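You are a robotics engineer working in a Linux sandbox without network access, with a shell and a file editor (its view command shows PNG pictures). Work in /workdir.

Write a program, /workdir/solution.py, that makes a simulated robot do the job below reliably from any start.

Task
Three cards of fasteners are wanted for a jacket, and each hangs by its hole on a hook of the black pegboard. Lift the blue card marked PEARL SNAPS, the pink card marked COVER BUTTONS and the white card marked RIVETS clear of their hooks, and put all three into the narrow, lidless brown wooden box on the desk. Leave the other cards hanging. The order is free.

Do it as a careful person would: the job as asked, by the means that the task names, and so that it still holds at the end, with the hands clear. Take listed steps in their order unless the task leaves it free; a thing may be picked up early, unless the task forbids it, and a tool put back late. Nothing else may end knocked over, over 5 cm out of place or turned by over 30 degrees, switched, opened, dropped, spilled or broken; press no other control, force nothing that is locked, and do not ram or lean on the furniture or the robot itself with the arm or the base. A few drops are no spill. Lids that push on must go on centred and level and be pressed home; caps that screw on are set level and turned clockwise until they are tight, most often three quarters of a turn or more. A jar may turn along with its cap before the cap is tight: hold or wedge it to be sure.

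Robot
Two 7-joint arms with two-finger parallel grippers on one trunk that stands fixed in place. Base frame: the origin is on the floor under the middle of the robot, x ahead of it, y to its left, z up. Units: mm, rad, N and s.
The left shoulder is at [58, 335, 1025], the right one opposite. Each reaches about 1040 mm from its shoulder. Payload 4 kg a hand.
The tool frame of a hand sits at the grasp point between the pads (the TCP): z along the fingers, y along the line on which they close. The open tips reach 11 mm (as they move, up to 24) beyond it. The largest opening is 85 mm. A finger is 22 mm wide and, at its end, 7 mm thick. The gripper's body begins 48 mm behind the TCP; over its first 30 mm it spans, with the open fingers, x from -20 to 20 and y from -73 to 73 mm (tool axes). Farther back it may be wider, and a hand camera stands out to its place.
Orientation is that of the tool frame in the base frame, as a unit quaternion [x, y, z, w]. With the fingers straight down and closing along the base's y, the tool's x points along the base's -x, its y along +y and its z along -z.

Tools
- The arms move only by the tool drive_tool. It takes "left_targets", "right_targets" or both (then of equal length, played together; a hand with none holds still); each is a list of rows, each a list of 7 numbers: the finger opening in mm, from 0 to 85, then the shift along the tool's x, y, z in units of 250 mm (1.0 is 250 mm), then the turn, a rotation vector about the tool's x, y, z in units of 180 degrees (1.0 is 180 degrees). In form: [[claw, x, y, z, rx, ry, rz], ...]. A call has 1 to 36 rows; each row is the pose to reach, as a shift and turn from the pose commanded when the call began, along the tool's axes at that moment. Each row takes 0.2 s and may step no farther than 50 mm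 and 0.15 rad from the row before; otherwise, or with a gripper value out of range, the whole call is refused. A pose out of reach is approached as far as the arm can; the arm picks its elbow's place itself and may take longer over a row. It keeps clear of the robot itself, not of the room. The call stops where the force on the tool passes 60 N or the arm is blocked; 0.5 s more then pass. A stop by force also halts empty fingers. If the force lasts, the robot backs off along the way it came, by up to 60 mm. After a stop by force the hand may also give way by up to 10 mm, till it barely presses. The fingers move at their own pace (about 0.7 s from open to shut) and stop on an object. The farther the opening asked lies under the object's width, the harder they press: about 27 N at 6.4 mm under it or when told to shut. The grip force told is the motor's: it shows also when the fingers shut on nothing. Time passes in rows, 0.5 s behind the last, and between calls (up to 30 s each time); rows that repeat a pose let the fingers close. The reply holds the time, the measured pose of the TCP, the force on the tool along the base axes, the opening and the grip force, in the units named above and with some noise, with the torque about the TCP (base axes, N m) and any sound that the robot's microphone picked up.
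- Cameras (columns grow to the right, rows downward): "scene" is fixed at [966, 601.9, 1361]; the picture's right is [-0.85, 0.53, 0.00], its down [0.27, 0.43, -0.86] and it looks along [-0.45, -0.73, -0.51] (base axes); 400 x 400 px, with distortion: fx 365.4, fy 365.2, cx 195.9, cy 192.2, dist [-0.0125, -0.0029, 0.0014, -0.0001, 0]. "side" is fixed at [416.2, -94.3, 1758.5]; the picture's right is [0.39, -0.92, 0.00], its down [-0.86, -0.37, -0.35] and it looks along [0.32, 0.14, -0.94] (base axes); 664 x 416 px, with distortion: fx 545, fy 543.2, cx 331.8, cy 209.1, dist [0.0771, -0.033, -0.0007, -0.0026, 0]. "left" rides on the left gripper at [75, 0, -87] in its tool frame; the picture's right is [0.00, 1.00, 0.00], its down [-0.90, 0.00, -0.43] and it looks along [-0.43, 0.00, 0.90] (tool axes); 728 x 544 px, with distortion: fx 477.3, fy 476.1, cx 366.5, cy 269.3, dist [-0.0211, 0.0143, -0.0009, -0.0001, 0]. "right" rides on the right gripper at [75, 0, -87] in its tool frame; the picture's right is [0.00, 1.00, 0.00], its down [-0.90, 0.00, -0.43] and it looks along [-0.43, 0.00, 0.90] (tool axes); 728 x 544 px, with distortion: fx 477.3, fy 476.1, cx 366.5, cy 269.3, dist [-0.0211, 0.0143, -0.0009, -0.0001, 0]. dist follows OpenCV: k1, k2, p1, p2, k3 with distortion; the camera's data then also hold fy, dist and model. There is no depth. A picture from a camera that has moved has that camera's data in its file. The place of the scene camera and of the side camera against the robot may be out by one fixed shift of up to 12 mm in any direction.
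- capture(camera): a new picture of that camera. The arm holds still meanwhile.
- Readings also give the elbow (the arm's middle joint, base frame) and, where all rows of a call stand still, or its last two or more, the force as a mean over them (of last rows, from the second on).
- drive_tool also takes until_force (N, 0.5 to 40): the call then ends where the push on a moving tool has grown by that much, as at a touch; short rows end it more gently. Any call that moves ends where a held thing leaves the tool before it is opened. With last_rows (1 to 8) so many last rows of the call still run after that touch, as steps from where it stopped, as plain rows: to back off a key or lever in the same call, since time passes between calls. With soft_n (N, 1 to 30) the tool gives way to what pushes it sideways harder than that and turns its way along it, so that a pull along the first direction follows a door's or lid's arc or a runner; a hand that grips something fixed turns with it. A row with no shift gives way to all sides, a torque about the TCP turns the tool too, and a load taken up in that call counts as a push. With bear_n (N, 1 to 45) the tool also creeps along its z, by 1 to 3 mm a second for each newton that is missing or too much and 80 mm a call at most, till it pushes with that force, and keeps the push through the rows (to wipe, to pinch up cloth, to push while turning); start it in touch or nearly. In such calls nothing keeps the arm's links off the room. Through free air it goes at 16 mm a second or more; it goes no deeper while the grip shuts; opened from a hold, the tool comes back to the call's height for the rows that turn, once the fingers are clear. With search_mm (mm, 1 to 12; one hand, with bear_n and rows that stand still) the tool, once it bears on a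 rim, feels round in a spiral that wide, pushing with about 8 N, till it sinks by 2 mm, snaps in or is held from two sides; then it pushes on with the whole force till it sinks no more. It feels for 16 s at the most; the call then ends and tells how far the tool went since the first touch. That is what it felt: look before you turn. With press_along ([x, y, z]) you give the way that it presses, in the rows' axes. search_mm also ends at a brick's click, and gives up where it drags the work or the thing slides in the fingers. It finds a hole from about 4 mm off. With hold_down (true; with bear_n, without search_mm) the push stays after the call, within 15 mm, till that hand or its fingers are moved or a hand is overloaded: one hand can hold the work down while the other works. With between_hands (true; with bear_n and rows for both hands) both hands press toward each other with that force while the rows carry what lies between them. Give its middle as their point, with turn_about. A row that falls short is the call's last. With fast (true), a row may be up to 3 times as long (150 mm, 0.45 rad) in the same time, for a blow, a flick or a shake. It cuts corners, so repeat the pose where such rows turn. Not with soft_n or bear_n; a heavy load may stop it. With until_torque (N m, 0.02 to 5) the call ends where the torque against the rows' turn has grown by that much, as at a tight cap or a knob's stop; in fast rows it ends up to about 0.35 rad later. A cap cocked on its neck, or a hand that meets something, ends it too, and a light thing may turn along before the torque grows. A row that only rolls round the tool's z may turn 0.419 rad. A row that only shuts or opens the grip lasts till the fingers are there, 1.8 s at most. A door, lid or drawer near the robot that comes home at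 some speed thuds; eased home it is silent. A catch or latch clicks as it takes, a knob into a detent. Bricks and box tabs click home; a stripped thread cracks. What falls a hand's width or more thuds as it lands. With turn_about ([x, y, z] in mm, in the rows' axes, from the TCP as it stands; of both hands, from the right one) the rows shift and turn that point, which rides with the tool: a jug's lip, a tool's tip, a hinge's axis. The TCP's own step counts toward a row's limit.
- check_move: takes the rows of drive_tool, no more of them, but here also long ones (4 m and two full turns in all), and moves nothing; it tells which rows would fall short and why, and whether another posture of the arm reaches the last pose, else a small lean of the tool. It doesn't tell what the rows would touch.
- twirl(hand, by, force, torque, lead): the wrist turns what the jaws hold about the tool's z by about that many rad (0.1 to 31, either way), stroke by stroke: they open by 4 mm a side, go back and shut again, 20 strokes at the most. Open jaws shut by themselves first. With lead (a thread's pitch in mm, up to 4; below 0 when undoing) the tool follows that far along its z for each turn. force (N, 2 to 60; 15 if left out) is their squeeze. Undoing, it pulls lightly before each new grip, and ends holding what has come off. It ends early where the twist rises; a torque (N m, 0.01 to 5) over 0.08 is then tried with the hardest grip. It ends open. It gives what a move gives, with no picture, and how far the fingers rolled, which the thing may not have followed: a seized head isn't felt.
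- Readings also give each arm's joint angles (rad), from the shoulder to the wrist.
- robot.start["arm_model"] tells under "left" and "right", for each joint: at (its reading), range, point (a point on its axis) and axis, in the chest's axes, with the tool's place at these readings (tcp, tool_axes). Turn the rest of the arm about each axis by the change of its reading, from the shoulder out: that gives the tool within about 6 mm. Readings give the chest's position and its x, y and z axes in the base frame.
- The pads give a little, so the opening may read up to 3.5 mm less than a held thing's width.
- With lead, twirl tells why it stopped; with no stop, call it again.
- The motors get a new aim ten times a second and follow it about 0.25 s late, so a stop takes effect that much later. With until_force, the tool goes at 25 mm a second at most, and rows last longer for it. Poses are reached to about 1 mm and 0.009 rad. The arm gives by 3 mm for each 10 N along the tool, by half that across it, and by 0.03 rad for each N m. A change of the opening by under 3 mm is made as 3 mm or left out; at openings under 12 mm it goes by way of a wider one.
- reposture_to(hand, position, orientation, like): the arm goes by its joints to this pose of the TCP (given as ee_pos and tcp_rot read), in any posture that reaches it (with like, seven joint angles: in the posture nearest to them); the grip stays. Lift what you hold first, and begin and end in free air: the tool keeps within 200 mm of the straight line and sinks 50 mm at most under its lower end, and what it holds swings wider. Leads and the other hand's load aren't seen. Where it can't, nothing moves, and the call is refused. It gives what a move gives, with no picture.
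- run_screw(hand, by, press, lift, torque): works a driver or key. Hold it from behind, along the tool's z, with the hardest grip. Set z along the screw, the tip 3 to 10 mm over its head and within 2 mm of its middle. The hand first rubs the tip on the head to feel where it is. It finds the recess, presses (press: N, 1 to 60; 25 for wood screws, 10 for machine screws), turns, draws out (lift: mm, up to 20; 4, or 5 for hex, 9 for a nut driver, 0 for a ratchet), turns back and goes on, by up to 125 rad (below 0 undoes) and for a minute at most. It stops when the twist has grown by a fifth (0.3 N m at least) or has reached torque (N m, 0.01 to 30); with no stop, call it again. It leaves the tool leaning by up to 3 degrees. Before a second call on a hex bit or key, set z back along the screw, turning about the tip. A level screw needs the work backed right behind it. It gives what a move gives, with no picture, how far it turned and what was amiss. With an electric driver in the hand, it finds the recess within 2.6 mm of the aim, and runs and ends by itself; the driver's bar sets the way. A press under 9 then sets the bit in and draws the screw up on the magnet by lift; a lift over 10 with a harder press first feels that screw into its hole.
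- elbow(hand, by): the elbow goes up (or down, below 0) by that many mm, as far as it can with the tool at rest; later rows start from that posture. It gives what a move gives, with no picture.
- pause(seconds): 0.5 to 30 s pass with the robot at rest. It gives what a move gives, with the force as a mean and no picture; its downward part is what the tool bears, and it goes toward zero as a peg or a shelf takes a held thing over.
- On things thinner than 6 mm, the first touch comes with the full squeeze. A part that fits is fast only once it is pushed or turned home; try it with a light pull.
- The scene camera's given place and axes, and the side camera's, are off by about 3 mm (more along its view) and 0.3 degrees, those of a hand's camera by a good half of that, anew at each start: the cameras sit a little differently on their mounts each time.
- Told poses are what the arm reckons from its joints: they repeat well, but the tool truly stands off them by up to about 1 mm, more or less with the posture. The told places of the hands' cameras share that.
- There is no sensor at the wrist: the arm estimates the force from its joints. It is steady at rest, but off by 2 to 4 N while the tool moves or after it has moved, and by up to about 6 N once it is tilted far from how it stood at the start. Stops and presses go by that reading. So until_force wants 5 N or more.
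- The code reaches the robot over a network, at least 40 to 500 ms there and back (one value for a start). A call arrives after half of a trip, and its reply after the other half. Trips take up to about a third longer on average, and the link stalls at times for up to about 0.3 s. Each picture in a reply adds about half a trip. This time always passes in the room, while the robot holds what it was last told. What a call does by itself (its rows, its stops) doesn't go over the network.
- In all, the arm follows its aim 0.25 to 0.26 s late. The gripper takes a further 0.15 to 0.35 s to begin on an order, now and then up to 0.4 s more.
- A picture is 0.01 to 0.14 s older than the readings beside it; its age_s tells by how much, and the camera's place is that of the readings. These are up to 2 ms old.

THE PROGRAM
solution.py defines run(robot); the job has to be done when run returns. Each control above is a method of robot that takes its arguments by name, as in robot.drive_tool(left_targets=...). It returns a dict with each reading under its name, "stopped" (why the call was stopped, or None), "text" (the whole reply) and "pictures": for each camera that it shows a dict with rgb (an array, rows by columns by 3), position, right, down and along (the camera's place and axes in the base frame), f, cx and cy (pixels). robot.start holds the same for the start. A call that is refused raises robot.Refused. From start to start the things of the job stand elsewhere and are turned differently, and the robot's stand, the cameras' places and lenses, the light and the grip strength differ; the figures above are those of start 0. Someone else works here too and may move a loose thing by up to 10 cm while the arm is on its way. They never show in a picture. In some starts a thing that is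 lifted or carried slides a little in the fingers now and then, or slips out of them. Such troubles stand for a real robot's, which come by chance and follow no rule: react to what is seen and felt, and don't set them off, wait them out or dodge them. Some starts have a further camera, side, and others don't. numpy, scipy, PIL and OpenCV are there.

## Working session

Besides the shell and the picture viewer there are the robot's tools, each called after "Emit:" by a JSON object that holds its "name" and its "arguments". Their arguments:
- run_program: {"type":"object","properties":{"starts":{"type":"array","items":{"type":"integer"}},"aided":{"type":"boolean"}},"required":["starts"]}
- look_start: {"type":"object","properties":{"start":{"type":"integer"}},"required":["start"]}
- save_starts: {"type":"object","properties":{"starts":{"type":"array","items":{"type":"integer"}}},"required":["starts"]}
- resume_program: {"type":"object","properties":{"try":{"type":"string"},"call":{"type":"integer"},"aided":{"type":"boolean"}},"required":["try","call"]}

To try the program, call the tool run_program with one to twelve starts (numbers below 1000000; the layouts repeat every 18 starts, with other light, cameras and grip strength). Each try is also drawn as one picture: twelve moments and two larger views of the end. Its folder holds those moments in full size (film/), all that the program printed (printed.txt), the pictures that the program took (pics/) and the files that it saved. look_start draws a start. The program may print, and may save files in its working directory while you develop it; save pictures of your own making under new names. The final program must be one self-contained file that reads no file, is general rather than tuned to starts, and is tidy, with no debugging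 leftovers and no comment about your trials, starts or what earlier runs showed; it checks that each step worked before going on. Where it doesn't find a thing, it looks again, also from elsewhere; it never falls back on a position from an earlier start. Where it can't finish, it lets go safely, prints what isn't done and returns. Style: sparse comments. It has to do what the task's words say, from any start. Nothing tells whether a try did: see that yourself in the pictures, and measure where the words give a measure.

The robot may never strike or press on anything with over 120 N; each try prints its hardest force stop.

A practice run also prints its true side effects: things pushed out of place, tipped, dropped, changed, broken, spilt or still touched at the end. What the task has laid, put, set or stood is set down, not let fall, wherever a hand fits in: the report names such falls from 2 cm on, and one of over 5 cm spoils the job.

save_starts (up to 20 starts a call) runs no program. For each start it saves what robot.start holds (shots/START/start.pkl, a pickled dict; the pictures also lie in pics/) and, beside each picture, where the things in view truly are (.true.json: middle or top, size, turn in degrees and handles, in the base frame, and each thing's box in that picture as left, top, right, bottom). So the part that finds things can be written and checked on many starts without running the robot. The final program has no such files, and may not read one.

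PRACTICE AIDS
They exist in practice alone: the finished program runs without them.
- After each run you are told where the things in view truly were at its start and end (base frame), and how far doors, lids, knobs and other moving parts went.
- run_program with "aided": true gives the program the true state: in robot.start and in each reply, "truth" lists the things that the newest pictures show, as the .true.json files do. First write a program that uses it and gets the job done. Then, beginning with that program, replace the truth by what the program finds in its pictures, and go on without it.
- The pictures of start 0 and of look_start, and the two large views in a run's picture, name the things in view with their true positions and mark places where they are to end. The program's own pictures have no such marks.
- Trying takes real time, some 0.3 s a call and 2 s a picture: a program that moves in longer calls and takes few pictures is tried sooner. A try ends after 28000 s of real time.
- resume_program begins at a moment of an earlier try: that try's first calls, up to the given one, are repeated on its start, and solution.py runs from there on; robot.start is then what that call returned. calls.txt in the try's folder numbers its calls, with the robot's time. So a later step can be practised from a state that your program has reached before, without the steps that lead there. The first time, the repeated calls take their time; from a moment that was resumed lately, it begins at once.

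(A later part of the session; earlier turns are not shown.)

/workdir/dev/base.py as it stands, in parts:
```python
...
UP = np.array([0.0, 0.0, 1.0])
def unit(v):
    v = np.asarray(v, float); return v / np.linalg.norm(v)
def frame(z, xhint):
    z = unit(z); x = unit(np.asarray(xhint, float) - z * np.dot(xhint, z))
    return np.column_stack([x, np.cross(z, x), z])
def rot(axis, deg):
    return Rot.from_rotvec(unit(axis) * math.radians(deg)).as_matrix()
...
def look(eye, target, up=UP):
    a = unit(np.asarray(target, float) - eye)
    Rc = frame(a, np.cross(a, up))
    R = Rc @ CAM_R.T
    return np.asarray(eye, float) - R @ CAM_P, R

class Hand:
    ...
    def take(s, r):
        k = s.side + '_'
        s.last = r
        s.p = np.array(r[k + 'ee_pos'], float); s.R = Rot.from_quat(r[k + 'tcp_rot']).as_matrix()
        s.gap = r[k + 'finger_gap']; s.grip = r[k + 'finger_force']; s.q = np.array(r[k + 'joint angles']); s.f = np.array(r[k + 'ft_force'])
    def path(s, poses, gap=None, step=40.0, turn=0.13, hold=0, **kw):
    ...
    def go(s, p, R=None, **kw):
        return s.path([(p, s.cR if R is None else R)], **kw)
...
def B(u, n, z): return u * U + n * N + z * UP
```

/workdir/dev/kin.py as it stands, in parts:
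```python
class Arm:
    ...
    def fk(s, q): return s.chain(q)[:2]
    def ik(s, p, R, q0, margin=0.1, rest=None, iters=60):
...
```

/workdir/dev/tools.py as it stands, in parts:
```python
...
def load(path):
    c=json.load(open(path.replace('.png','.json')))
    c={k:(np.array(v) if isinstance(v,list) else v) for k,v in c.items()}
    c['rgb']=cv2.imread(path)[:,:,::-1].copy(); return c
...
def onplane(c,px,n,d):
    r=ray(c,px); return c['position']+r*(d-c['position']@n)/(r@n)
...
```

View /workdir/dev/v.png

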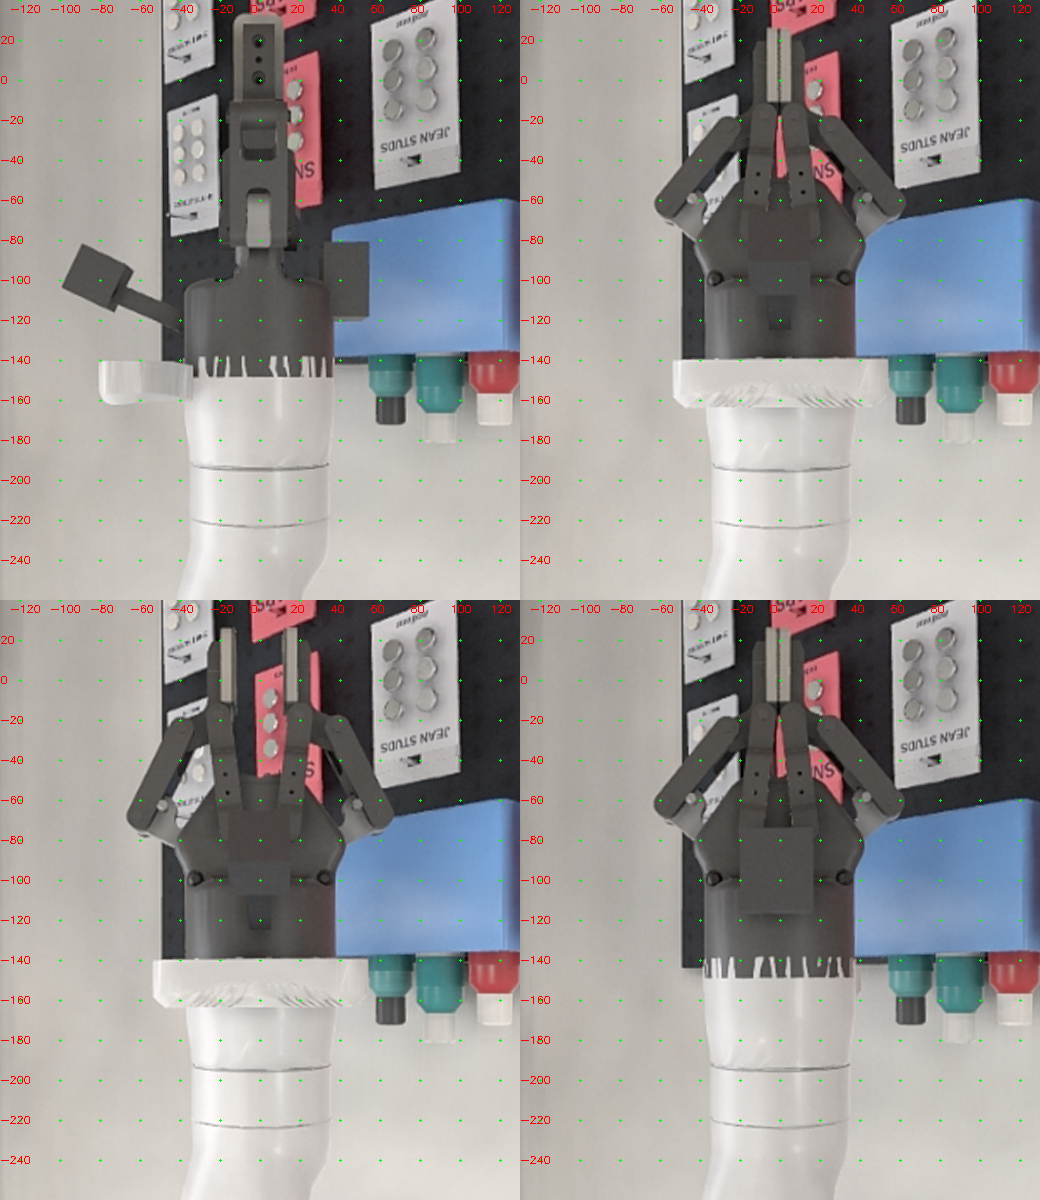

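```bash
cd /workdir; cat > dev/model.py <<'E'
exec(open('/workdir/dev/base.py').read()); exec(open('/workdir/dev/kin.py').read())
np.set_printoptions(precision=2,suppress=True,linewidth=170)
def Rz(a): c,s=np.cos(a),np.sin(a); o,i=np.zeros_like(a),np.ones_like(a); return np.stack([np.stack([c,-s,o],-1),np.stack([s,c,o],-1),np.stack([o,o,i],-1)],-2)
def Ry(a): c,s=np.cos(a),np.sin(a); o,i=np.zeros_like(a),np.ones_like(a); return np.stack([np.stack([c,o,s],-1),np.stack([o,i,o],-1),np.stack([-s,o,c],-1)],-2)
wrap=lambda a:(a+np.pi)%(2*np.pi)-np.pi
LO=np.array([-3.054,-2.199,-3.054,.035,-3.054,-2.042,-3.054]);HI=np.array([3.054,2.199,3.054,2.531,3.054,2.042,3.054])
def postures(p,R,side=-1,sw=np.radians(np.arange(-120,121,10))):
    S=np.array([60,330.*side,1025]); a,b=420.8,314.3
    W=p-309.5*R[:,2]; d=np.linalg.norm(W-S)
    if d>a+b-1 or d<a-b+1: return np.zeros((0,7)),np.zeros((0,3)),W,sw[:0]
    e=(W-S)/d; up=unit(UP-e*e[2]); lat=np.cross(e,up)
    k=(a*a-b*b+d*d)/(2*d); r=math.sqrt(a*a-k*k)
    E=S+k*e+r*(np.outer(np.cos(sw),up)+np.outer(np.sin(sw),lat))
    v=(E-S)/a; q1=np.arctan2(v[:,1],v[:,0]); q2=np.arccos(v[:,2])
    A=Rz(q1)@Ry(q2); f=np.einsum('nji,nj->ni',A,(W-E)/b)
    q3=np.arctan2(f[:,1],f[:,0]); q4=np.arccos(np.clip(f[:,2],-1,1))
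    A=A@Rz(q3)@Ry(q4); M=A.transpose(0,2,1)@R@np.diag([-1,-1,1.])
    q5=np.arctan2(M[:,1,2],M[:,0,2]); q6=np.arccos(np.clip(M[:,2,2],-1,1)); q7=np.arctan2(M[:,2,1],-M[:,2,0])
    Q=np.vstack([np.stack([q1,q2,q3,q4,q5,q6,q7],1),np.stack([q1,q2,q3,q4,wrap(q5+np.pi),-q6,wrap(q7+np.pi)],1)])
    Q=Q*np.array([-side,1,side,1,side,1,side])
    return Q,np.vstack([E,E]),W,np.r_[sw,sw]
def seg(a,b,r,step=8):
    a,b=np.array(a,float),np.array(b,float); n=max(2,int(np.linalg.norm(b-a)/step)+1)
    return np.c_[a+(b-a)*np.linspace(0,1,n)[:,None],np.full(n,r)]
def tipz(gap): return 24.3-57.2+math.sqrt(57.5**2-(gap/2-5.7)**2)
def hand_spheres(gap):
    h=gap/2; dz=tipz(gap)-24.3; out=[]
    t=gap/85; ky,kz=55.5+6.6*math.sin(t*math.pi/2),-64-24*t
    for s in (-1,1):
        for x in (-8,0,8):
            out+= [seg([x,s*(h+3.5),21+dz],[x,s*(h+3.5),-10+dz],3.6,5),seg([x,s*(h+8.5),14+dz],[x,s*(h+8.5),-10+dz],3.6,5)]
        for x in (-7,7):
            out+= [seg([x,s*(h+7.5),-17+dz],[x,s*(h+25),-26+dz],7,5),seg([x,s*(h+25),-26+dz],[x,s*ky,kz],7,5),seg([x,s*ky,kz],[x,s*31,-86],8)]
        for x in (-13,13): out.append(seg([x,s*(h+7.5),-20+dz],[x,s*13,-77],6.5))
    out+=[seg([0,-20,-72],[0,20,-72],20),seg([0,0,-118],[0,0,-310],39,12),seg([81,0,-99],[81,0,-99],21),seg([40,0,-122],[70,0,-105],7),
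          seg([-43,-7,-90],[-43,-7,-110],15),seg([-43,7,-90],[-43,7,-110],15),seg([68,-35,-151],[68,35,-151],15),seg([48,-35,-151],[48,35,-151],15)]
    return np.vstack(out)
def boxdist(P,lo,hi):
    d=np.maximum(lo-P[:,None],P[:,None]-hi)
    return np.linalg.norm(np.maximum(d,0),axis=2)+np.minimum(d.max(2),0)
# world in (u from blue hook, n from board, z)
def world(cards):
    b={'board':([-2000,-500,0],[2000,0,2500]),'tray':([-700,0,1108],[240,83,1215]),'bottles':([-700,15,1200],[240,62,1285]),
       'desk':([-2000,0,0],[-195,700,760]),'sew':([-398,398,760],[-242,756,900]),'machine':([-900,420,760],[-400,620,1070])}
    for i in range(-3,4):
        for z in (1062,900): b['hook%d_%d'%(i,z)]=([140*i-2,0,z-4],[140*i+2,61,z+4])
    for i,z,n in cards: b['card%d_%d'%(i,z)]=([140*i-37.5,n-4,z-65],[140*i+37.5,n+4,z+65]); b['but%d_%d'%(i,z)]=([140*i-26,n,z-50],[140*i+26,n+8,z+15])
    return list(b),np.array([v[0] for v in b.values()],float),np.array([v[1] for v in b.values()],float)
OTHER=[(-3,1011,28),(-3,851,36),(1,1012,45),(1,851,28),(2,1011,36),(2,851,45),(3,1011,28),(3,851,36)]
BF=np.column_stack([U,N,UP])
def clear(S,w,o):
    names,lo,hi=w; d=boxdist((S[:,:3]-o)@BF,lo,hi)-S[:,3:]
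    i=np.unravel_index(d.argmin(),d.shape); return d.min(),names[i[1]]
def placed(H,p,R): return np.c_[H[:,:3]@R.T+p,H[:,3]]
ORIG=[B(-250.3,-737,0),B(-199.4,-737,0),B(-249.6,-787,0),B(-200.1,-787,0),B(-200.1,-686.8,0)]
def graspR(th,beta,xup,side=1):
    t,b=math.radians(th),math.radians(beta)
    w=-side*U*math.cos(t)-N*math.sin(t); z=w*math.cos(b)+UP*math.sin(b)
    return frame(z,UP*xup),w
E
cat > /tmp/t.py <<'E'
exec(open('/workdir/dev/model.py').read())
import sys; sys.path.insert(0,'dev'); import tools
c=tools.load('runs/003_start0/pics/022_right.png')
print('desk edge',[tools.unz(tools.onplane(c,px,UP,760)) for px in [(165,538),(520,415),(727,345)]])
print('sew', [tools.unz(tools.onplane(c,px,UP,885)) for px in [(72,157),(120,400)]])
st=pickle.load(open('shots/0/start.pkl','rb')); A=Arm(st,'right')
p,R=A.fk([0.96,0.977,0.276,1.792,1.773,1.407,-2.817]); Q=postures(p,R)[0]; print(Q[10:15])
for side in (1,-1):
  for arm in (-1,1):
   for card,n0 in ((0,28),(-1,36),(-2,45)):
    w=world(OTHER)
    print('edge',side,'arm',arm,'card',card)
    for xup in (1,-1):
      for th in (30,40,55):
        row=[]
        for beta in (-40,-30,-20,-10,0,10,20,30):
            R,wd=graspR(th,beta,xup,side); worst=9
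            for o in ORIG:
                p=o+B(140*card,max(n0,40),1000)-wd*37.5+R[:,2]*(20-24)
                Q,E,W,sw=postures(p,R,arm); best=-1
                for q,e in zip(Q,E):
                    m=np.minimum(q-LO,HI-q); m[3]=min(HI[3]-q[3],q[3]-.35); m=m.min()
                    if m<best: continue
                    S=np.vstack([seg([60,330*arm,1025],e,50,40),seg(e,W,48,40)])
                    if clear(S,w,o)[0]>25 and S[:,2].min()>800: best=m
                worst=min(worst,best)
            row.append(worst)
        if max(row)>0: print('   xup',xup,'th',th,np.array(row))
E
time python3 /tmp/t.py
```

```text
desk edge [array([-440.5, -291.6,  760. ]), array([-441. , -538.4,  760. ]), array([-439.3, -698.4,  760. ])]
sew [array([-640.5, -335.5,  885. ]), array([-514.7, -338.2,  885. ])]
[[ 1.05  1.01  0.41  1.78  1.72  1.3  -2.84]
 [ 0.92  0.98  0.21  1.78  1.8   1.46 -2.81]
 [ 0.78  0.96  0.    1.78  1.88  1.6  -2.77]
 [ 0.64  0.98 -0.21  1.78  1.97  1.75 -2.71]
 [ 0.51  1.01 -0.41  1.78  2.07  1.88 -2.65]]
edge 1 arm -1 card 0
   xup 1 th 30 [ 0.27  0.12  0.   -0.08 -0.09 -0.04  0.07  0.11]
   xup 1 th 40 [ 0.23  0.07 -0.06 -0.15 -0.17 -0.11  0.01  0.16]
   xup 1 th 55 [ 0.26  0.11 -0.02 -0.1  -0.11 -0.06  0.05  0.2 ]
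   xup -1 th 30 [ 0.27  0.12  0.   -0.08 -0.09 -0.04  0.07  0.11]
   xup -1 th 40 [ 0.23  0.07 -0.06 -0.15 -0.17 -0.11  0.01  0.16]
   xup -1 th 55 [ 0.26  0.11 -0.02 -0.1  -0.11 -0.06  0.05  0.2 ]
edge 1 arm -1 card -1
   xup 1 th 30 [0.55 0.39 0.27 0.2  0.18 0.23 0.32 0.32]
   xup 1 th 40 [0.55 0.39 0.27 0.2  0.18 0.23 0.32 0.43]
   xup 1 th 55 [0.63 0.49 0.39 0.33 0.31 0.35 0.44 0.56]
   xup -1 th 30 [0.55 0.39 0.27 0.2  0.18 0.23 0.32 0.32]
   xup -1 th 40 [0.55 0.39 0.27 0.2  0.18 0.23 0.32 0.43]
   xup -1 th 55 [0.63 0.49 0.39 0.33 0.31 0.35 0.44 0.56]
edge 1 arm -1 card -2
   xup 1 th 30 [0.86 0.77 0.64 0.57 0.56 0.59 0.63 0.54]
   xup 1 th 40 [0.85 0.8  0.68 0.61 0.6  0.64 0.72 0.63]
   xup 1 th 55 [0.72 0.91 0.85 0.79 0.78 0.81 0.82 0.69]
   xup -1 th 30 [0.86 0.77 0.64 0.57 0.56 0.59 0.63 0.54]
   xup -1 th 40 [0.85 0.8  0.68 0.61 0.6  0.64 0.65 0.63]
   xup -1 th 55 [0.72 0.91 0.85 0.79 0.75 0.78 0.81 0.69]
edge 1 arm 1 card 0
   xup 1 th 55 [-1.   -1.    0.04  0.18  0.21  0.14 -0.09 -1.  ]
   xup -1 th 55 [-1.   -1.    0.04  0.18  0.21  0.14 -0.09 -1.  ]
edge 1 arm 1 card -1
   xup 1 th 55 [-1.    0.22  0.42  0.52  0.54  0.49  0.36  0.09]
   xup -1 th 55 [-1.    0.22  0.42  0.52  0.54  0.49  0.36  0.09]
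edge 1 arm 1 card -2
   xup 1 th 40 [-1.   -1.   -0.03  0.14  0.17  0.09 -0.21 -1.  ]
   xup 1 th 55 [-0.21  0.31  0.51  0.62  0.64  0.59  0.46  0.2 ]
   xup -1 th 40 [-1.   -1.   -0.03  0.14  0.17  0.09 -0.21 -1.  ]
   xup -1 th 55 [-0.21  0.31  0.51  0.62  0.64  0.59  0.46  0.2 ]
edge -1 arm -1 card 0
   xup 1 th 55 [0.5  0.52 0.53 0.53 0.52 0.5  0.48 0.43]
   xup -1 th 55 [0.5  0.52 0.53 0.53 0.52 0.5  0.48 0.43]
edge -1 arm -1 card -1
edge -1 arm -1 card -2
edge -1 arm 1 card 0
   xup 1 th 55 [-1.    0.14  0.36  0.46  0.48  0.43  0.29 -0.01]
   xup -1 th 55 [-1.    0.14  0.36  0.46  0.48  0.43  0.29 -0.01]
edge -1 arm 1 card -1
   xup 1 th 55 [-1.   -1.   -1.   -0.03  0.01 -1.   -1.   -1.  ]
   xup -1 th 55 [-1.   -1.   -1.   -0.03  0.01 -1.   -1.   -1.  ]
edge -1 arm 1 card -2
real	0m3.107s
user	0m3.095s
sys	0m0.077s
```

```bash
cd /workdir; cat > /tmp/t.py <<'E'
exec(open('/workdir/dev/model.py').read())
o=ORIG[0]
w=world(OTHER+[(-1,1011,36)])
H=hand_spheres(3)
print('final')
for beta in (-35,-30,-25,0,25,30):
  for zg in (965,990,1010):
    row=[]
    for phi,nh in ((35,42),(40,42),(45,42),(35,50),(40,50),(45,50)):
        R,wd=graspR(phi,beta,-1)
        tip=o+B(0,nh,zg)-wd*(37.5-22); p=tip-R[:,2]*24
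        c,nm=clear(placed(H,p,R),w,o); row.append('%5.1f %-10s'%(c,nm))
    print(beta,zg,*row)
print('pre')
w2=(['own'],np.array([[-37.5,27,946]]),np.array([[37.5,31,1076]]))
for beta in (-35,-30,-25,0,25,30):
  for zg in (965,1000):
   for gap in (60,85):
    H=hand_spheres(gap); row=[]
    for th in (45,50,55,60,65):
        R,wd=graspR(th,beta,-1); y=R[:,1]*np.sign(R[:,1]@N)
        E=o+B(37.5,27.5,zg)
        p=E-y*3+y*gap/2+wd*12-R[:,2]*tipz(gap)
        c,nm=clear(placed(H,p,R),w,o); row.append('%5.1f %-10s %4.1f'%(c,nm,clear(placed(H,p,R),w2,o)[0]))
    print(beta,zg,gap,*row)
E
time python3 /tmp/t.py
```

```text
final
-35 965  -7.8 card1_1012  -3.2 card1_1012   5.5 card1_1012  -4.2 card1_1012   4.5 card1_1012  13.4 card1_1012
-35 990  -7.8 card1_1012  -3.2 card1_1012   5.5 card1_1012  -4.2 card1_1012   4.5 card1_1012  12.7 tray      
-35 1010 -13.4 tray        -7.2 tray        -1.4 tray        -5.4 tray         0.8 tray         6.6 tray      
-30 965  -9.7 card1_1012  -0.6 card1_1012   8.4 card1_1012  -1.7 card1_1012   7.1 but1_1012   15.5 but1_1012 
-30 990  -9.7 card1_1012  -0.6 card1_1012   8.4 card1_1012  -1.7 card1_1012   7.4 card1_1012  16.4 card1_1012
-30 1010  -9.7 card1_1012  -1.2 tray         5.0 tray        -1.7 card1_1012   6.6 tray        12.9 tray      
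-25 965  -7.4 card1_1012   1.1 but1_1012    9.6 but1_1012   -0.6 but1_1012    7.6 but1_1012   16.9 but1_1012 
-25 990  -7.4 card1_1012   2.0 card1_1012  10.9 but1_1012    0.1 but1_1012    9.0 but1_1012   17.8 but1_1012 
-25 1010  -7.4 card1_1012   2.0 card1_1012  11.3 card1_1012   0.6 card1_1012  10.0 card1_1012  19.3 card1_1012
0 965  -4.9 but1_1012    5.3 but1_1012   15.3 but1_1012    3.1 but1_1012   13.3 but1_1012   23.3 but1_1012 
0 990  -4.9 but1_1012    5.3 but1_1012   15.3 but1_1012    3.1 but1_1012   13.3 but1_1012   23.3 but1_1012 
0 1010  -4.9 but1_1012    5.3 but1_1012   15.3 but1_1012    3.1 but1_1012   13.3 but1_1012   23.3 but1_1012 
25 965   3.4 card1_1012   9.8 card1_1012  17.7 card1_1012   9.0 card1_1012  16.8 card1_1012  25.1 card1_1012
25 990  -6.9 card1_1012   2.1 card1_1012  11.3 card1_1012   0.7 card1_1012  10.0 card1_1012  19.3 card1_1012
25 1010  -7.4 card1_1012   1.1 but1_1012    9.6 but1_1012   -0.6 but1_1012    7.6 but1_1012   16.9 but1_1012 
30 965   7.3 card1_851   13.1 card1_1012  19.6 card1_1012  12.4 card1_1012  18.7 card1_1012  26.1 card1_1012
30 990  -5.7 card1_1012   2.5 card1_1012  10.0 card1_1012   1.8 card1_1012   9.1 card1_1012  17.5 card1_1012
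30 1010  -9.7 card1_1012  -0.6 card1_1012   8.4 card1_1012  -1.7 card1_1012   7.3 but1_1012   15.6 but1_1012 
pre
-35 965 60  -8.6 card1_1012  2.5  -4.1 card1_1012  2.6   1.3 card1_1012  2.6   6.3 card1_1012  2.7   8.6 board       2.7
-35 965 85  -0.5 card1_1012  2.5   4.3 card1_1012  2.6   8.8 card1_1012  2.6   8.6 board       2.7   8.6 board       2.7
-35 1000 60 -10.3 tray        2.5  -9.0 tray        2.6  -7.6 tray        2.6  -6.5 tray        2.7  -5.7 tray        2.7
-35 1000 85  -4.2 tray        2.5  -3.6 tray        2.6  -3.1 tray        2.6  -3.0 tray        2.7  -3.2 tray        2.7
-30 965 60  -7.7 card1_1012  2.5  -3.5 card1_1012  2.6   2.1 card1_1012  2.6   7.0 card1_1012  2.7   9.2 board       2.7
-30 965 85  -0.7 card1_1012  2.5   4.0 card1_1012  2.6   8.3 card1_1012  2.6   9.3 board       2.7   9.2 board       2.7
-30 1000 60  -7.7 card1_1012  2.5  -3.5 card1_1012  2.6   2.1 card1_1012  2.6   2.8 tray        2.7   3.2 tray        2.7
-30 1000 85  -0.7 card1_1012  2.5   4.0 card1_1012  2.6   6.0 tray        2.6   6.4 tray        2.7   6.4 tray        2.7
-25 965 60  -7.4 card1_1012  2.6  -2.8 card1_1012  2.6   2.5 card1_1012  2.6   7.5 card1_1012  2.7   9.9 board       2.7
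-25 965 85  -1.2 card1_1012  2.6   3.6 card1_1012  2.6   8.1 card1_1012  2.6   9.9 board       2.7   9.9 board       2.7
-25 1000 60  -7.4 card1_1012  2.6  -2.8 card1_1012  2.6   2.5 card1_1012  2.6   7.5 card1_1012  2.7   9.9 board       2.7
-25 1000 85  -1.2 card1_1012  2.6   3.6 card1_1012  2.6   8.1 card1_1012  2.6   9.9 board       2.7   9.9 board       2.7
0 965 60  -5.9 card1_1012  2.9  -1.6 card1_1012  2.9   3.9 card1_1012  2.9   8.8 card1_1012  3.0  13.3 board       3.0
0 965 85  -1.7 card1_1012  2.9   3.4 card1_1012  2.9   7.7 card1_1012  2.9  11.8 card1_1012  3.0  13.3 board       3.0
0 1000 60  -5.9 card1_1012  2.9  -1.6 card1_1012  2.9   3.9 card1_1012  2.9   8.8 card1_1012  3.0  13.3 board       3.0
0 1000 85  -1.7 card1_1012  2.9   3.4 card1_1012  2.9   7.7 card1_1012  2.9  11.8 card1_1012  3.0  13.3 board       3.0
25 965 60   0.2 card1_1012  2.6   1.4 card1_1012  2.6   4.6 card1_1012  2.6   9.0 card1_1012  2.7   9.9 board       2.7
25 965 85   2.4 card1_1012  2.6   5.2 card1_1012  2.6   8.6 card1_1012  2.6   9.9 board       2.7   9.9 board       2.7
25 1000 60  -7.4 card1_1012  2.6  -2.8 card1_1012  2.6   2.5 card1_1012  2.6   7.5 card1_1012  2.7   9.9 board       2.7
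25 1000 85  -1.2 card1_1012  2.6   3.6 card1_1012  2.6   8.1 card1_1012  2.6   9.9 board       2.7   9.9 board       2.7
30 965 60   5.3 card1_851   2.5   6.6 card1_1012  2.6   8.4 card1_1012  2.6   9.3 board       2.7   9.2 board       2.7
30 965 85   7.8 card1_1012  2.5   9.2 card1_1012  2.6   9.4 board       2.6   9.3 board       2.7   9.2 board       2.7
30 1000 60  -7.7 card1_1012  2.5  -3.5 card1_1012  2.6   2.1 card1_1012  2.6   7.0 card1_1012  2.7   9.2 board       2.7
30 1000 85  -0.7 card1_1012  2.5   4.0 card1_1012  2.6   8.3 card1_1012  2.6   9.3 board       2.7   9.2 board       2.7
real	0m0.511s
user	0m0.680s
sys	0m0.028s
```

```bash
cd /workdir; cat > /tmp/t.py <<'E'
exec(open('/workdir/dev/model.py').read())
w=world(OTHER)
for oi in (4,2):
 o=ORIG[oi]
 for card in (0,-1,-2):
  for th in (58,45):
    R,wd=graspR(th,-32,-1)
    p=o+B(140*card,45,985)-wd*15-R[:,2]*24
    Q,E,W,sw=postures(p,R,sw=np.radians([-40,-20,0,20,40]))
    print('orig',oi,'card',card,'th',th,p)
    for q,e,s in zip(Q,E,sw):
        if q[5]<0: continue
        S=np.vstack([seg([60,-330,1025],e,50,40),seg(e,W,48,40)])
        print('   ',round(math.degrees(s)),q,'%.0f %s'%clear(S,w,o))
E
time python3 /tmp/t.py
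```

```text
orig 4 card 0 th 58 [ 560.87 -304.38  997.72]
    -40 [ 1.31  0.62  1.39  2.37 -2.69  0.4  -1.03] 167 tray
    -20 [ 1.11  0.37  0.97  2.37  2.74  0.39 -0.1 ] 167 tray
    0 [ 0.33  0.24 -0.    2.37  2.24  0.61  0.48] 167 tray
    20 [-0.44  0.37 -0.97  2.37  2.05  0.91  0.76] 159 tray
    40 [-0.65  0.62 -1.39  2.37  1.98  1.22  0.93] 111 bottles
orig 4 card 0 th 45 [ 559.96 -312.33  997.72]
    -40 [ 1.1   0.6   1.45  2.43 -2.32  0.79 -1.05] 125 tray
    -20 [ 0.92  0.35  1.05  2.43 -2.68  0.57 -0.6 ] 125 tray
    0 [0.07 0.21 0.   2.43 3.01 0.51 0.07] 125 tray
    20 [-0.77  0.35 -1.05  2.43  2.5   0.65  0.67] 125 tray
    40 [-0.95  0.6  -1.45  2.43  2.23  0.89  1.03] 106 tray
orig 4 card -1 th 58 [ 659.86 -205.38  997.72]
    -40 [ 1.22  0.74  1.13  1.98 -2.77  0.08 -1.14] 167 tray
    -20 [0.97 0.54 0.67 1.98 1.89 0.3  0.62] 167 tray
    0 [0.49 0.46 0.   1.98 1.83 0.61 0.83] 167 tray
    20 [ 0.01  0.54 -0.67  1.98  1.86  0.93  0.95] 154 tray
    40 [-0.24  0.74 -1.13  1.98  1.93  1.24  1.07] 69 bottles
orig 4 card -1 th 45 [ 658.95 -213.33  997.72]
    -40 [ 1.13  0.7   1.19  2.09 -2.4   0.44 -1.27] 125 tray
    -20 [ 0.87  0.5   0.73  2.09 -3.12  0.31 -0.4 ] 125 tray
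    0 [0.33 0.4  0.   2.09 2.42 0.43 0.49] 125 tray
    20 [-0.21  0.5  -0.73  2.09  2.16  0.69  0.91] 122 tray
    40 [-0.46  0.7  -1.19  2.09  2.1   0.98  1.15] 67 bottles
orig 4 card -2 th 58 [ 758.86 -106.39  997.72]
    -40 [1.07 0.88 0.93 1.5  0.16 0.23 2.12] 167 tray
    -20 [0.86 0.75 0.51 1.5  1.07 0.4  1.4 ] 167 tray
    0 [ 0.57  0.7  -0.    1.5   1.44  0.66  1.24] 167 tray
    20 [ 0.27  0.75 -0.51  1.5   1.67  0.93  1.23] 156 tray
    40 [ 0.07  0.88 -0.93  1.5   1.86  1.19  1.29] 85 bottles
orig 4 card -2 th 45 [ 757.95 -114.34  997.72]
    -40 [ 1.03  0.84  0.99  1.65 -1.85  0.18 -1.97] 125 tray
    -20 [0.8  0.69 0.55 1.65 1.94 0.12 0.72] 125 tray
    0 [ 0.46  0.63 -0.    1.65  1.81  0.4   1.06] 125 tray
    20 [ 0.12  0.69 -0.55  1.65  1.87  0.68  1.21] 122 tray
    40 [-0.11  0.84 -0.99  1.65  1.97  0.95  1.35] 58 bottles
orig 2 card 0 th 58 [ 666.72 -340.23  997.72]
    -40 [ 0.93  0.7   1.19  2.09 -2.42  0.42 -1.27] 167 tray
    -20 [ 0.68  0.5   0.74  2.09  3.08  0.3  -0.34] 167 tray
    0 [ 0.14  0.4  -0.    2.09  2.37  0.45  0.52] 167 tray
    20 [-0.4   0.5  -0.74  2.09  2.14  0.71  0.91] 167 tray
    40 [-0.66  0.7  -1.19  2.09  2.09  1.    1.13] 146 tray
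orig 2 card 0 th 45 [ 665.81 -348.18  997.72]
    -40 [ 0.76  0.69  1.21  2.12 -2.23  0.77 -1.2 ] 125 tray
    -20 [ 0.51  0.48  0.76  2.12 -2.45  0.52 -0.81] 125 tray
    0 [-0.05  0.38 -0.    2.12 -3.02  0.38 -0.08] 125 tray
    20 [-0.62  0.48 -0.76  2.12  2.59  0.46  0.74] 125 tray
    40 [-0.87  0.69 -1.21  2.12  2.27  0.69  1.22] 123 tray
orig 2 card -1 th 58 [ 765.71 -241.23  997.72]
    -40 [ 0.91  0.82  1.    1.7  -1.79  0.12 -2.07] 167 tray
    -20 [0.67 0.67 0.56 1.7  1.75 0.17 0.86] 167 tray
    0 [ 0.32  0.6  -0.    1.7   1.77  0.46  1.04] 167 tray
    20 [-0.04  0.67 -0.56  1.7   1.85  0.75  1.16] 167 tray
    40 [-0.27  0.82 -1.    1.7   1.96  1.03  1.29] 135 tray
orig 2 card -1 th 45 [ 764.81 -249.18  997.72]
    -40 [ 0.81  0.8   1.04  1.78 -2.15  0.45 -1.5 ] 125 tray
    -20 [ 0.57  0.63  0.59  1.78 -2.62  0.23 -0.83] 125 tray
    0 [ 0.18  0.56 -0.    1.78  2.5   0.26  0.53] 125 tray
    20 [-0.21  0.63 -0.59  1.78  2.13  0.49  1.1 ] 125 tray
    40 [-0.45  0.8  -1.04  1.78  2.08  0.76  1.37] 113 tray
orig 2 card -2 th 58 [ 864.71 -142.24  997.72]
    -40 [ 0.79  0.99  0.84  1.16 -0.11  0.32  2.45] 167 tray
    -20 [0.63 0.9  0.44 1.16 0.72 0.39 1.85] 167 tray
    0 [0.42 0.86 0.   1.16 1.23 0.58 1.59] 167 tray
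    20 [ 0.22  0.9  -0.44  1.16  1.55  0.79  1.53] 167 tray
    40 [ 0.06  0.99 -0.84  1.16  1.81  1.01  1.56] 147 tray
orig 2 card -2 th 45 [ 863.8  -150.19  997.72]
    -40 [ 0.74  0.95  0.88  1.31 -1.35  0.26 -2.44] 125 tray
    -20 [0.56 0.83 0.47 1.31 0.13 0.09 2.61] 125 tray
    0 [ 0.32  0.79 -0.    1.31  1.39  0.28  1.59] 125 tray
    20 [ 0.08  0.83 -0.47  1.31  1.67  0.52  1.56] 125 tray
    40 [-0.1   0.95 -0.88  1.31  1.86  0.75  1.64] 120 tray
real	0m0.559s
user	0m0.548s
sys	0m0.070s
```

```bash
cd /workdir; cat > /tmp/t.py <<'E'
exec(open('/workdir/dev/model.py').read())
o=ORIG[4]
w=world(OTHER+[(-1,1011,36)])
w2=(['own'],np.array([[-37.5,27,946]]),np.array([[37.5,31,1076]]))
for beta,zg,th,phi,nh,ov,a in [(-32,985,50,45,45,16,24),(-32,985,52,46,45,15,24),(-32,985,53,45,46,15,24),(-32,990,53,45,46,15,22)]:
    R0,w0=graspR(th,beta,-1); y=R0[:,1]*np.sign(R0[:,1]@N)
    E=o+B(37.5,27.5,zg)
    p0=E-y*2.5+y*42.5+w0*ov-R0[:,2]*tipz(85)
    R1,w1=graspR(phi,beta,-1)
    p1=o+B(0,nh,zg)-w1*(37.5-a)-R1[:,2]*24.3
    print(beta,zg,th,phi,nh,'move',(p1-p0)@BF)
    H=hand_spheres(85)
    for d in (B(-45,80,0)-45*w0,B(-20,40,0)-45*w0,-45*w0,-30*w0,-15*w0):
        Q=postures(p0+d,R0,sw=np.radians([20]))[0]
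        print('   appr %5.1f %s'%clear(placed(H,p0+d,R0),w,o),'%5.1f'%clear(placed(H,p0+d,R0),w2,o)[0],Q[0])
    for t in np.linspace(0,1,6):
        g=85-82*t; R=graspR(th+(phi-th)*t,beta,-1)[0]; p=p0+(p1-p0)*t
        y=R[:,1]*np.sign(R[:,1]@N)
        print('   t %.1f %5.1f %s'%(t,*clear(placed(hand_spheres(g),p,R),w,o)), 'rear tip',(p+R[:,2]*tipz(g)-y*g/2-o)@BF)
E
python3 /tmp/t.py
```

```text
-32 985 50 45 45 move [21.39 20.83  6.9 ]
   appr  87.8 hook0_1062  90.2 [-0.21  0.37 -1.    2.44  1.99  0.99  0.69]
   appr  49.6 card1_1012  50.2 [-0.44  0.35 -1.04  2.47  2.15  0.9   0.69]
   appr   5.9 card1_1012  22.6 [-0.63  0.35 -1.04  2.47  2.32  0.79  0.68]
   appr   1.7 card1_1012   9.3 [-0.6   0.37 -0.99  2.43  2.33  0.77  0.69]
   appr   3.3 card1_1012   2.4 [-0.58  0.39 -0.94  2.38  2.34  0.75  0.71]
   t 0.0   5.1 card1_1012 rear tip [ 29.13  13.64 985.  ]
   t 0.2   6.1 card1_1012 rear tip [ 23.44  19.08 983.36]
   t 0.4   6.2 card1_1012 rear tip [ 18.84  26.01 982.68]
   t 0.6   6.7 card1_1012 rear tip [ 15.18  34.13 982.78]
   t 0.8   7.7 card1_1012 rear tip [ 12.41  43.29 983.54]
   t 1.0   9.1 card1_1012 rear tip [ 10.52  53.4  984.92]
-32 985 52 46 45 move [21.06 21.69  6.9 ]
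   appr  89.1 hook0_1062  91.7 [-0.15  0.37 -0.97  2.42  1.94  1.03  0.69]
   appr  52.7 card1_1012  51.8 [-0.38  0.36 -1.02  2.45  2.09  0.93  0.69]
   appr   8.9 card1_1012  23.5 [-0.58  0.36 -1.02  2.46  2.25  0.83  0.69]
   appr   3.9 card1_1012   9.9 [-0.56  0.37 -0.98  2.42  2.27  0.81  0.71]
   appr   4.8 card1_1012   2.2 [-0.53  0.39 -0.93  2.38  2.28  0.78  0.72]
   t 0.0   6.7 card1_1012 rear tip [ 30.24  14.14 985.  ]
   t 0.2   7.8 card1_1012 rear tip [ 24.32  19.34 983.36]
   t 0.4   8.5 card1_1012 rear tip [ 19.47  26.13 982.68]
   t 0.6   8.9 card1_1012 rear tip [ 15.54  34.2  982.78]
   t 0.8   9.7 card1_1012 rear tip [ 12.5   43.39 983.54]
   t 1.0  10.9 card1_1012 rear tip [ 10.37  53.58 984.92]
-32 985 53 45 46 move [21.83 22.88  6.9 ]
   appr  89.3 hook0_1062  92.1 [-0.13  0.38 -0.96  2.4   1.91  1.04  0.69]
   appr  53.9 card1_1012  52.1 [-0.36  0.36 -1.01  2.44  2.06  0.95  0.69]
   appr  10.1 card1_1012  23.4 [-0.55  0.36 -1.01  2.45  2.22  0.85  0.69]
   appr   4.7 card1_1012   9.9 [-0.53  0.38 -0.97  2.41  2.23  0.82  0.71]
   appr   5.7 card1_1012   2.2 [-0.51  0.39 -0.93  2.37  2.25  0.8   0.73]
   t 0.0   7.2 board rear tip [ 30.47  14.02 985.  ]
   t 0.2   8.4 card1_1012 rear tip [ 24.47  19.16 983.36]
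   t 0.4   8.7 card1_1012 rear tip [ 19.54  26.03 982.68]
   t 0.6   8.7 card1_1012 rear tip [ 15.56  34.31 982.78]
   t 0.8   9.2 card1_1012 rear tip [ 12.55  43.8  983.54]
   t 1.0  10.1 card1_1012 rear tip [ 10.52  54.4  984.92]
-32 990 53 45 46 move [23.25 24.3   6.9 ]
   appr  85.9 hook0_1062  92.1 [-0.15  0.37 -0.99  2.4   1.9   1.03  0.72]
   appr  53.9 card1_1012  52.1 [-0.39  0.35 -1.04  2.44  2.04  0.94  0.72]
   appr  10.1 card1_1012  23.4 [-0.58  0.35 -1.05  2.44  2.2   0.83  0.72]
   appr   4.7 card1_1012   9.9 [-0.56  0.37 -1.    2.4   2.21  0.81  0.74]
   appr   5.7 card1_1012   2.2 [-0.54  0.38 -0.95  2.36  2.23  0.79  0.75]
   t 0.0   7.2 board rear tip [ 30.47  14.02 990.  ]
   t 0.2   8.4 card1_1012 rear tip [ 24.76  19.44 988.36]
   t 0.4   8.8 card1_1012 rear tip [ 20.1   26.6  987.68]
   t 0.6   9.4 card1_1012 rear tip [ 16.41  35.16 987.78]
   t 0.8  10.1 card1_1012 rear tip [ 13.68  44.94 988.54]
   t 1.0  11.3 card1_1012 rear tip [ 11.93  55.81 989.92]
```

```bash
cd /workdir; cat > dev/m1.py <<'E'
def run(robot):
    R = Hand(robot, 'right'); L = Hand(robot, 'left')
    RA = Arm(robot.start, 'right'); LA = Arm(robot.start, 'left')
    def truth(r, tag=''):
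        for t in r.get('truth', []):
            if t['name'] in ('notions card', 'carved oak box'): print('    ', tag, t['name'], (np.array(t['centre']) - o) @ BF, t['yaw'], t['tilt'], t['foot_top_z'])
    def swing(h, p, Q, q):
        r = robot.reposture_to(hand=h.side, position=list(map(float, p)), orientation=Rot.from_matrix(Q).as_quat().tolist(), like=list(map(float, q)))
        h.take(r); h.cp, h.cR = np.array(p, float), Q
        print('swing', h.side, r['t'], h.p, h.q, np.array(q), r['stopped'])
    cards = [np.array(t['centre']) for t in robot.start['truth'] if t['name'] == 'notions card' and t['centre'][2] > 1000]
    o = min(ORIG, key=lambda o: sum(np.linalg.norm(c - (o + B(0, 28.5, 1011))) < 3 for c in cards) * -1)
    box = [t for t in robot.start['truth'] if t['name'] == 'carved oak box'][0]
    bc = np.array(box['centre']); ba = rot(UP, box['yaw'])[:, 0]
    p, Q = look(np.array([560, 330, 1200.]), [700, -150, 980], up=-UP)
    q = LA.ik(p, Q, [-.3, .15, -.5, 1.5, -.8, 1.25, -1.8])
    L.go([450, 330, 1200])
    swing(L, p, Q, q)
    R.go([430, -200, 1130])
    for k, (card, n0) in enumerate([(0, 28.5), (-1, 36.3), (-2, 44.7)]):
        beta, zg = -32, 987
        def open_pose(th, ov):
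            R0, w0 = graspR(th, beta, -1); y = R0[:, 1] * np.sign(R0[:, 1] @ N)
            E = o + B(140 * card + 37.5, n0 - 0.8, zg)
            return E - y * 2.5 + y * 42.5 + w0 * ov - R0[:, 2] * tipz(85), R0
        pa, Ra = open_pose(60, -25)
        ps = pa + B(-40, 80, 20)
        q = postures(ps, Ra, sw=np.radians([20]))[0]; q = q[q[:, 5] > 0][0]
        swing(R, ps, Ra, q)
        R.path([(pa, Ra)], gap=85, step=20)
        R.path([open_pose(52, 15)], step=8, turn=0.04, hold=1)
        truth(robot.capture(camera='right'), 'pre')
        if k == 0: robot.capture(camera='left')
        R1, w1 = graspR(45, beta, -1)
        p1 = o + B(140 * card, 46, zg) - w1 * (37.5 - 24) - R1[:, 2] * 24.3
        p0, R0 = R.cp, R.cR; rv = Rot.from_matrix(R0.T @ R1).as_rotvec()
        rows = [[85 - 77 * t, *(R0.T @ (p1 - p0) * t / 250), *(rv * t / math.pi)] for t in np.linspace(0, 1, 19)[1:]]
        rows += [[0] + rows[-1][1:]] * 2
        r = robot.drive_tool(right_targets=[list(map(float, x)) for x in rows]); R.take(r); R.cp, R.cR, R.open = p1, R1, 0
        print('closed', r['t'], R.p - p1, R.gap, R.grip, R.f, R.q, r['stopped'])
        truth(robot.capture(camera='right'), 'closed')
        if k == 0: robot.capture(camera='left')
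        R.path([(p1 + B(0, 3, 1.5), R1), (p1 + B(0, 28, 3.5), R1)], step=4)
        R.path([(p1 + B(-40, 90, 4), R1), (np.array([690, -20, 1000.]), R1)], step=30, hold=1)
        robot.capture(camera='right')
        truth(robot.capture(camera='left'), 'held')
        # card in the tool frame, as planned
        cc = R1.T @ (o + B(140 * card, 46, 1011) - p1); CR = R1.T @ np.column_stack([w1, UP, np.cross(w1, UP)])
        best = None; al = math.radians(24)
        for e2 in (ba, -ba):
            for s in (np.cross(UP, ba), -np.cross(UP, ba)):
                w = -UP * math.cos(al) - s * math.sin(al)
                c = np.r_[bc[:2], 768 + 3 + 3.5 * k] - s * 29 - 37.5 * w
                Q = np.column_stack([w, e2, np.cross(w, e2)]) @ CR.T; p = c - Q @ cc
                for q in postures(p - w * 90, Q, sw=np.radians([0, 10, 20]))[0]:
                    m = np.minimum(q - LO, HI - q)[4:].min()
                    cost = np.linalg.norm(p - 309 * Q[:, 2] - [60, -330, 1025]) / 100 + np.abs(q - R.q).max()
                    if m > 0.2 and (best is None or cost < best[0]): best = cost, p, Q, q, w, s
        _, p, Q, q, w, s = best
        swing(R, p - w * 90 + 30 * UP, Q, q)
        robot.capture(camera='right')
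        R.path([(p - w * 75, Q), (p - w * 10, Q)], step=12)
        R.path([(p, Q)], step=3, hold=1)
        truth(robot.capture(camera='right'), 'down')
        R.go(p, Q, gap=12)
        truth(robot.capture(camera='right'), 'open')
        R.path([(p - w * 35, Q)], step=4)
        R.path([(p - w * 100 + 60 * UP, Q)], step=25)
        R.go(R.cp, gap=85)
        truth(robot.capture(camera='right'), 'away')
E
python3 - <<'E'
b=open('/workdir/dev/base.py').read()+open('/workdir/dev/kin.py').read()
m=open('/workdir/dev/model.py').read().split('\n',1)[1]
open('/workdir/solution.py','w').write(b+m+open('/workdir/dev/m1.py').read())
E
```

```text
(no output)
```

Emit:
{"name": "run_program", "arguments": {"starts": [5], "aided": true}}

```text
start 5: the program crashed; ended at 55 s after 16 calls; force stops 0; side effects: notions is still touched; picture: runs/006_start5/film.png
truly, at the start (base frame, mm): notions card middle [607.0, -324.0, 1011.0], turned -135.0 degrees; carved oak box middle [660.0, -4.0, 793.0], turned 157.0 degrees; notions card middle [700.0, -220.0, 1011.0], turned -135.0 degrees; notions card middle [794.0, -115.0, 1012.0], turned -135.0 degrees; notions card middle [310.0, -621.0, 1011.0], turned -135.0 degrees; sewing machine handwheel middle [558.0, 318.0, 950.0], turned to 0.0 degrees (shut 0.0, open 360.0); notions card middle [403.0, -517.0, 1011.0], turned -135.0 degrees; sewing box lid middle [445.0, 290.0, 872.0], turned to -0.0 degrees (shut 0.0, open 100.0); paint bottle middle [482.0, -432.0, 1189.0], turned -124.0 degrees; sunflower sewing box middle [445.0, 290.0, 810.0], turned 135.0 degrees; notions card middle [497.0, -412.0, 1012.0], turned -135.0 degrees; paint bottle middle [513.0, -400.0, 1195.0], turned -131.0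 degrees; notions card middle [304.0, -616.0, 851.0], turned -135.0 degrees; sewing machine stitch dial middle [550.0, 433.0, 860.0], turned to 0.0 degrees (shut 0.0, open 120.0); notions card middle [398.0, -511.0, 852.0], turned -135.0 degrees; paint bottle middle [545.0, -368.0, 1187.0], turned -125.0 degrees
truly, at the end (base frame, mm): notions card middle [736.0, -20.0, 1013.0], turned 180.0 degrees; carved oak box middle [660.0, -4.0, 793.0], turned 157.0 degrees; notions card middle [700.0, -220.0, 1011.0], turned -135.0 degrees; notions card middle [794.0, -115.0, 1012.0], turned -135.0 degrees; notions card middle [904.0, -27.0, 1011.0], turned -135.0 degrees; paint bottle middle [764.0, -149.0, 1183.0], turned -154.0 degrees; paint bottle middle [733.0, -181.0, 1183.0], turned -122.0 degrees; sewing machine handwheel middle [558.0, 318.0, 950.0], turned to 0.0 degrees (shut 0.0, open 360.0); notions card middle [898.0, -22.0, 851.0], turned -135.0 degrees; paint bottle middle [701.0, -213.0, 1183.0], turned -139.0 degrees; paint bottle middle [669.0, -245.0, 1186.0], turned -143.0 degrees; sewing machine cord middle [788.0, 138.0, 769.0]; sewing machine plug middle [970.0, 27.0, 853.0], turned -135.0 degrees; paint bottle middle [637.0, -276.0, 1186.0], turned -131.0 degrees; paint bottle middle [605.0, -308.0, 1179.0], turned -118.0 degrees; sewing box lid middle [445.0, 290.0, 872.0], turned to -0.0 degrees (shut 0.0, open 100.0)
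truly, parts that move: sewing machine handwheel turns from 0 (shut) to 360 (open) degrees: 0 at the start, 0 to 0 on the way, 0 at the end; sewing box lid turns from 0 (shut) to 100 (open) degrees: -0 at the start, -0 to -0 on the way, -0 at the end; sewing machine stitch dial turns from 0 (shut) to 120 (open) degrees: 0 at the start, 0 to 0 on the way, 0 at the end
otions card [-139.31   36.26 1011.  ] -135.0 2 [946.0, 1076.0]
     pre notions card [-280.03   44.04 1012.  ] -135.0 2 [947.0, 1077.0]
     pre notions card [ 140.     44.04 1012.  ] -135.0 2 [947.0, 1077.0]
     pre notions card [140.    28.48 851.  ] -135.0 2 [786.0, 916.0]
     pre notions card [ 280.71   36.26 1011.  ] -135.0 2 [946.0, 1076.0]
closed 46.7 [-0.9  -3.38 -0.78] 3.1 24.7 [-2.4 -3.6  1.1] [-0.71  0.35 -0.96  2.41  2.53  0.63  0.63] None
     closed notions card [  -4.25   35.55 1013.  ] 179.0 4 [945.0, 1080.0]
     closed carved oak box [-263.76  217.28  793.  ] 157.0 0 [760.0, 827.0]
     closed notions card [-139.31   36.26 1011.  ] -135.0 2 [946.0, 1076.0]
     closed notions card [-280.03   44.04 1012.  ] -135.0 2 [947.0, 1077.0]
     closed notions card [ 140.     44.04 1012.  ] -135.0 2 [947.0, 1077.0]
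     closed notions card [140.    28.48 851.  ] -135.0 2 [786.0, 916.0]
     closed notions card [ 280.71   36.26 1011.  ] -135.0 2 [946.0, 1076.0]
right t 50.0 p [ 541.4 -291.4 1003.7] err 0.9 0.003 q [-0.65  0.29 -0.98  2.44  2.45  0.65  0.63] f [1.7 2.6 0.2] gap 2.7 23.7 None []
right t 53.5 p [ 690.3  -19.6 1000.2] err 0.5 0.003 q [ 0.21  0.78 -0.82  1.64  1.85  1.04  1.21] f [ 2.1 -0.9  1.8] gap 2.7 23.5 None []
     held notions card [-306.19  152.23 1014.  ] 180.0 4 [946.0, 1081.0]
     held carved oak box [-263.76  217.28  793.  ] 157.0 0 [760.0, 827.0]
     held notions card [-139.31   36.26 1011.  ] -135.0 2 [946.0, 1076.0]
     held notions card [-280.03   44.04 1012.  ] -135.0 2 [947.0, 1077.0]
     held notions card [-420.03   28.48 1011.  ] -135.0 2 [946.0, 1076.0]
     held notions card [-419.33   36.26  851.  ] -135.0 2 [786.0, 916.0]
Traceback (most recent call last):
  File "solution.py", line 213, in run
    swing(R, p - w * 90 + 30 * UP, Q, q)
    ~~~~~^^^^^^^^^^^^^^^^^^^^^^^^^^^^^^^
  File "solution.py", line 161, in swing
    r = robot.reposture_to(hand=h.side, position=list(map(float, p)), orientation=Rot.from_matrix(Q).as_quat().tolist(), like=list(map(float, q)))
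Refused: it found no way there; nothing moved
```

```bash
cd /workdir; d=$(ls -d runs/*|tail -1); echo $d; ls $d/pics/*.png | xargs -n1 basename | tr '\n' ' '; grep -v -- "-135.0 2" $d/printed.txt | cut -c1-190 | head -90
```

```text
runs/006_start5
000_left.png 000_right.png 000_scene.png 000_side.png 010_right.png 011_left.png 015_right.png 016_left.png 020_right.png 021_left.png left t 2.6 p [ 450.6  329.5 1200.3] err 0.8 0.002 q [-0.28  0.23 -0.39  1.12  0.09  1.81  3.06] f [-1.  -1.   0.2] gap 85.0 0.0 None []
swing left 18.2 [ 591.6  221.1 1183.3] [-0.36  0.43 -0.31  1.13 -0.57  1.46 -1.75] [-0.38  0.44 -0.36  1.13 -0.55  1.45 -1.76] None
right t 24.8 p [ 430.7 -200.9 1129.9] err 1.1 0.000 q [ 1.27  0.64  1.81  1.41 -0.64  1.84 -2.75] f [-1.1  0.6  0.9] gap 85.0 0.1 None []
swing right 36.0 [ 529.5 -219.2 1013.7] [-0.04  0.38 -0.92  2.26  1.72  1.1   0.8 ] [-0.08  0.37 -0.98  2.29  1.71  1.12  0.8 ] None
right t 38.6 p [ 557.7 -303.1  993.7] err 0.9 0.004 q [-0.31  0.39 -0.86  2.35  2.03  0.93  0.73] f [ 2.4  0.6 -0.4] gap 85.0 0.0 None []
right t 40.6 p [ 591.4 -311.7  992.8] err 0.4 0.003 q [-0.48  0.42 -0.85  2.31  2.29  0.75  0.75] f [-0.8  0.   0.4] gap 85.0 0.1 None []
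     pre carved oak box [-263.76  217.28  793.  ] 157.0 0 [760.0, 827.0]
closed 46.7 [-0.9  -3.38 -0.78] 3.1 24.7 [-2.4 -3.6  1.1] [-0.71  0.35 -0.96  2.41  2.53  0.63  0.63] None
     closed notions card [  -4.25   35.55 1013.  ] 179.0 4 [945.0, 1080.0]
     closed carved oak box [-263.76  217.28  793.  ] 157.0 0 [760.0, 827.0]
right t 50.0 p [ 541.4 -291.4 1003.7] err 0.9 0.003 q [-0.65  0.29 -0.98  2.44  2.45  0.65  0.63] f [1.7 2.6 0.2] gap 2.7 23.7 None []
right t 53.5 p [ 690.3  -19.6 1000.2] err 0.5 0.003 q [ 0.21  0.78 -0.82  1.64  1.85  1.04  1.21] f [ 2.1 -0.9  1.8] gap 2.7 23.5 None []
     held notions card [-306.19  152.23 1014.  ] 180.0 4 [946.0, 1081.0]
     held carved oak box [-263.76  217.28  793.  ] 157.0 0 [760.0, 827.0]
Traceback (most recent call last):
  File "solution.py", line 213, in run
    swing(R, p - w * 90 + 30 * UP, Q, q)
    ~~~~~^^^^^^^^^^^^^^^^^^^^^^^^^^^^^^^
  File "solution.py", line 161, in swing
    r = robot.reposture_to(hand=h.side, position=list(map(float, p)), orientation=Rot.from_matrix(Q).as_quat().tolist(), like=list(map(float, q)))
Refused: it found no way there; nothing moved
```

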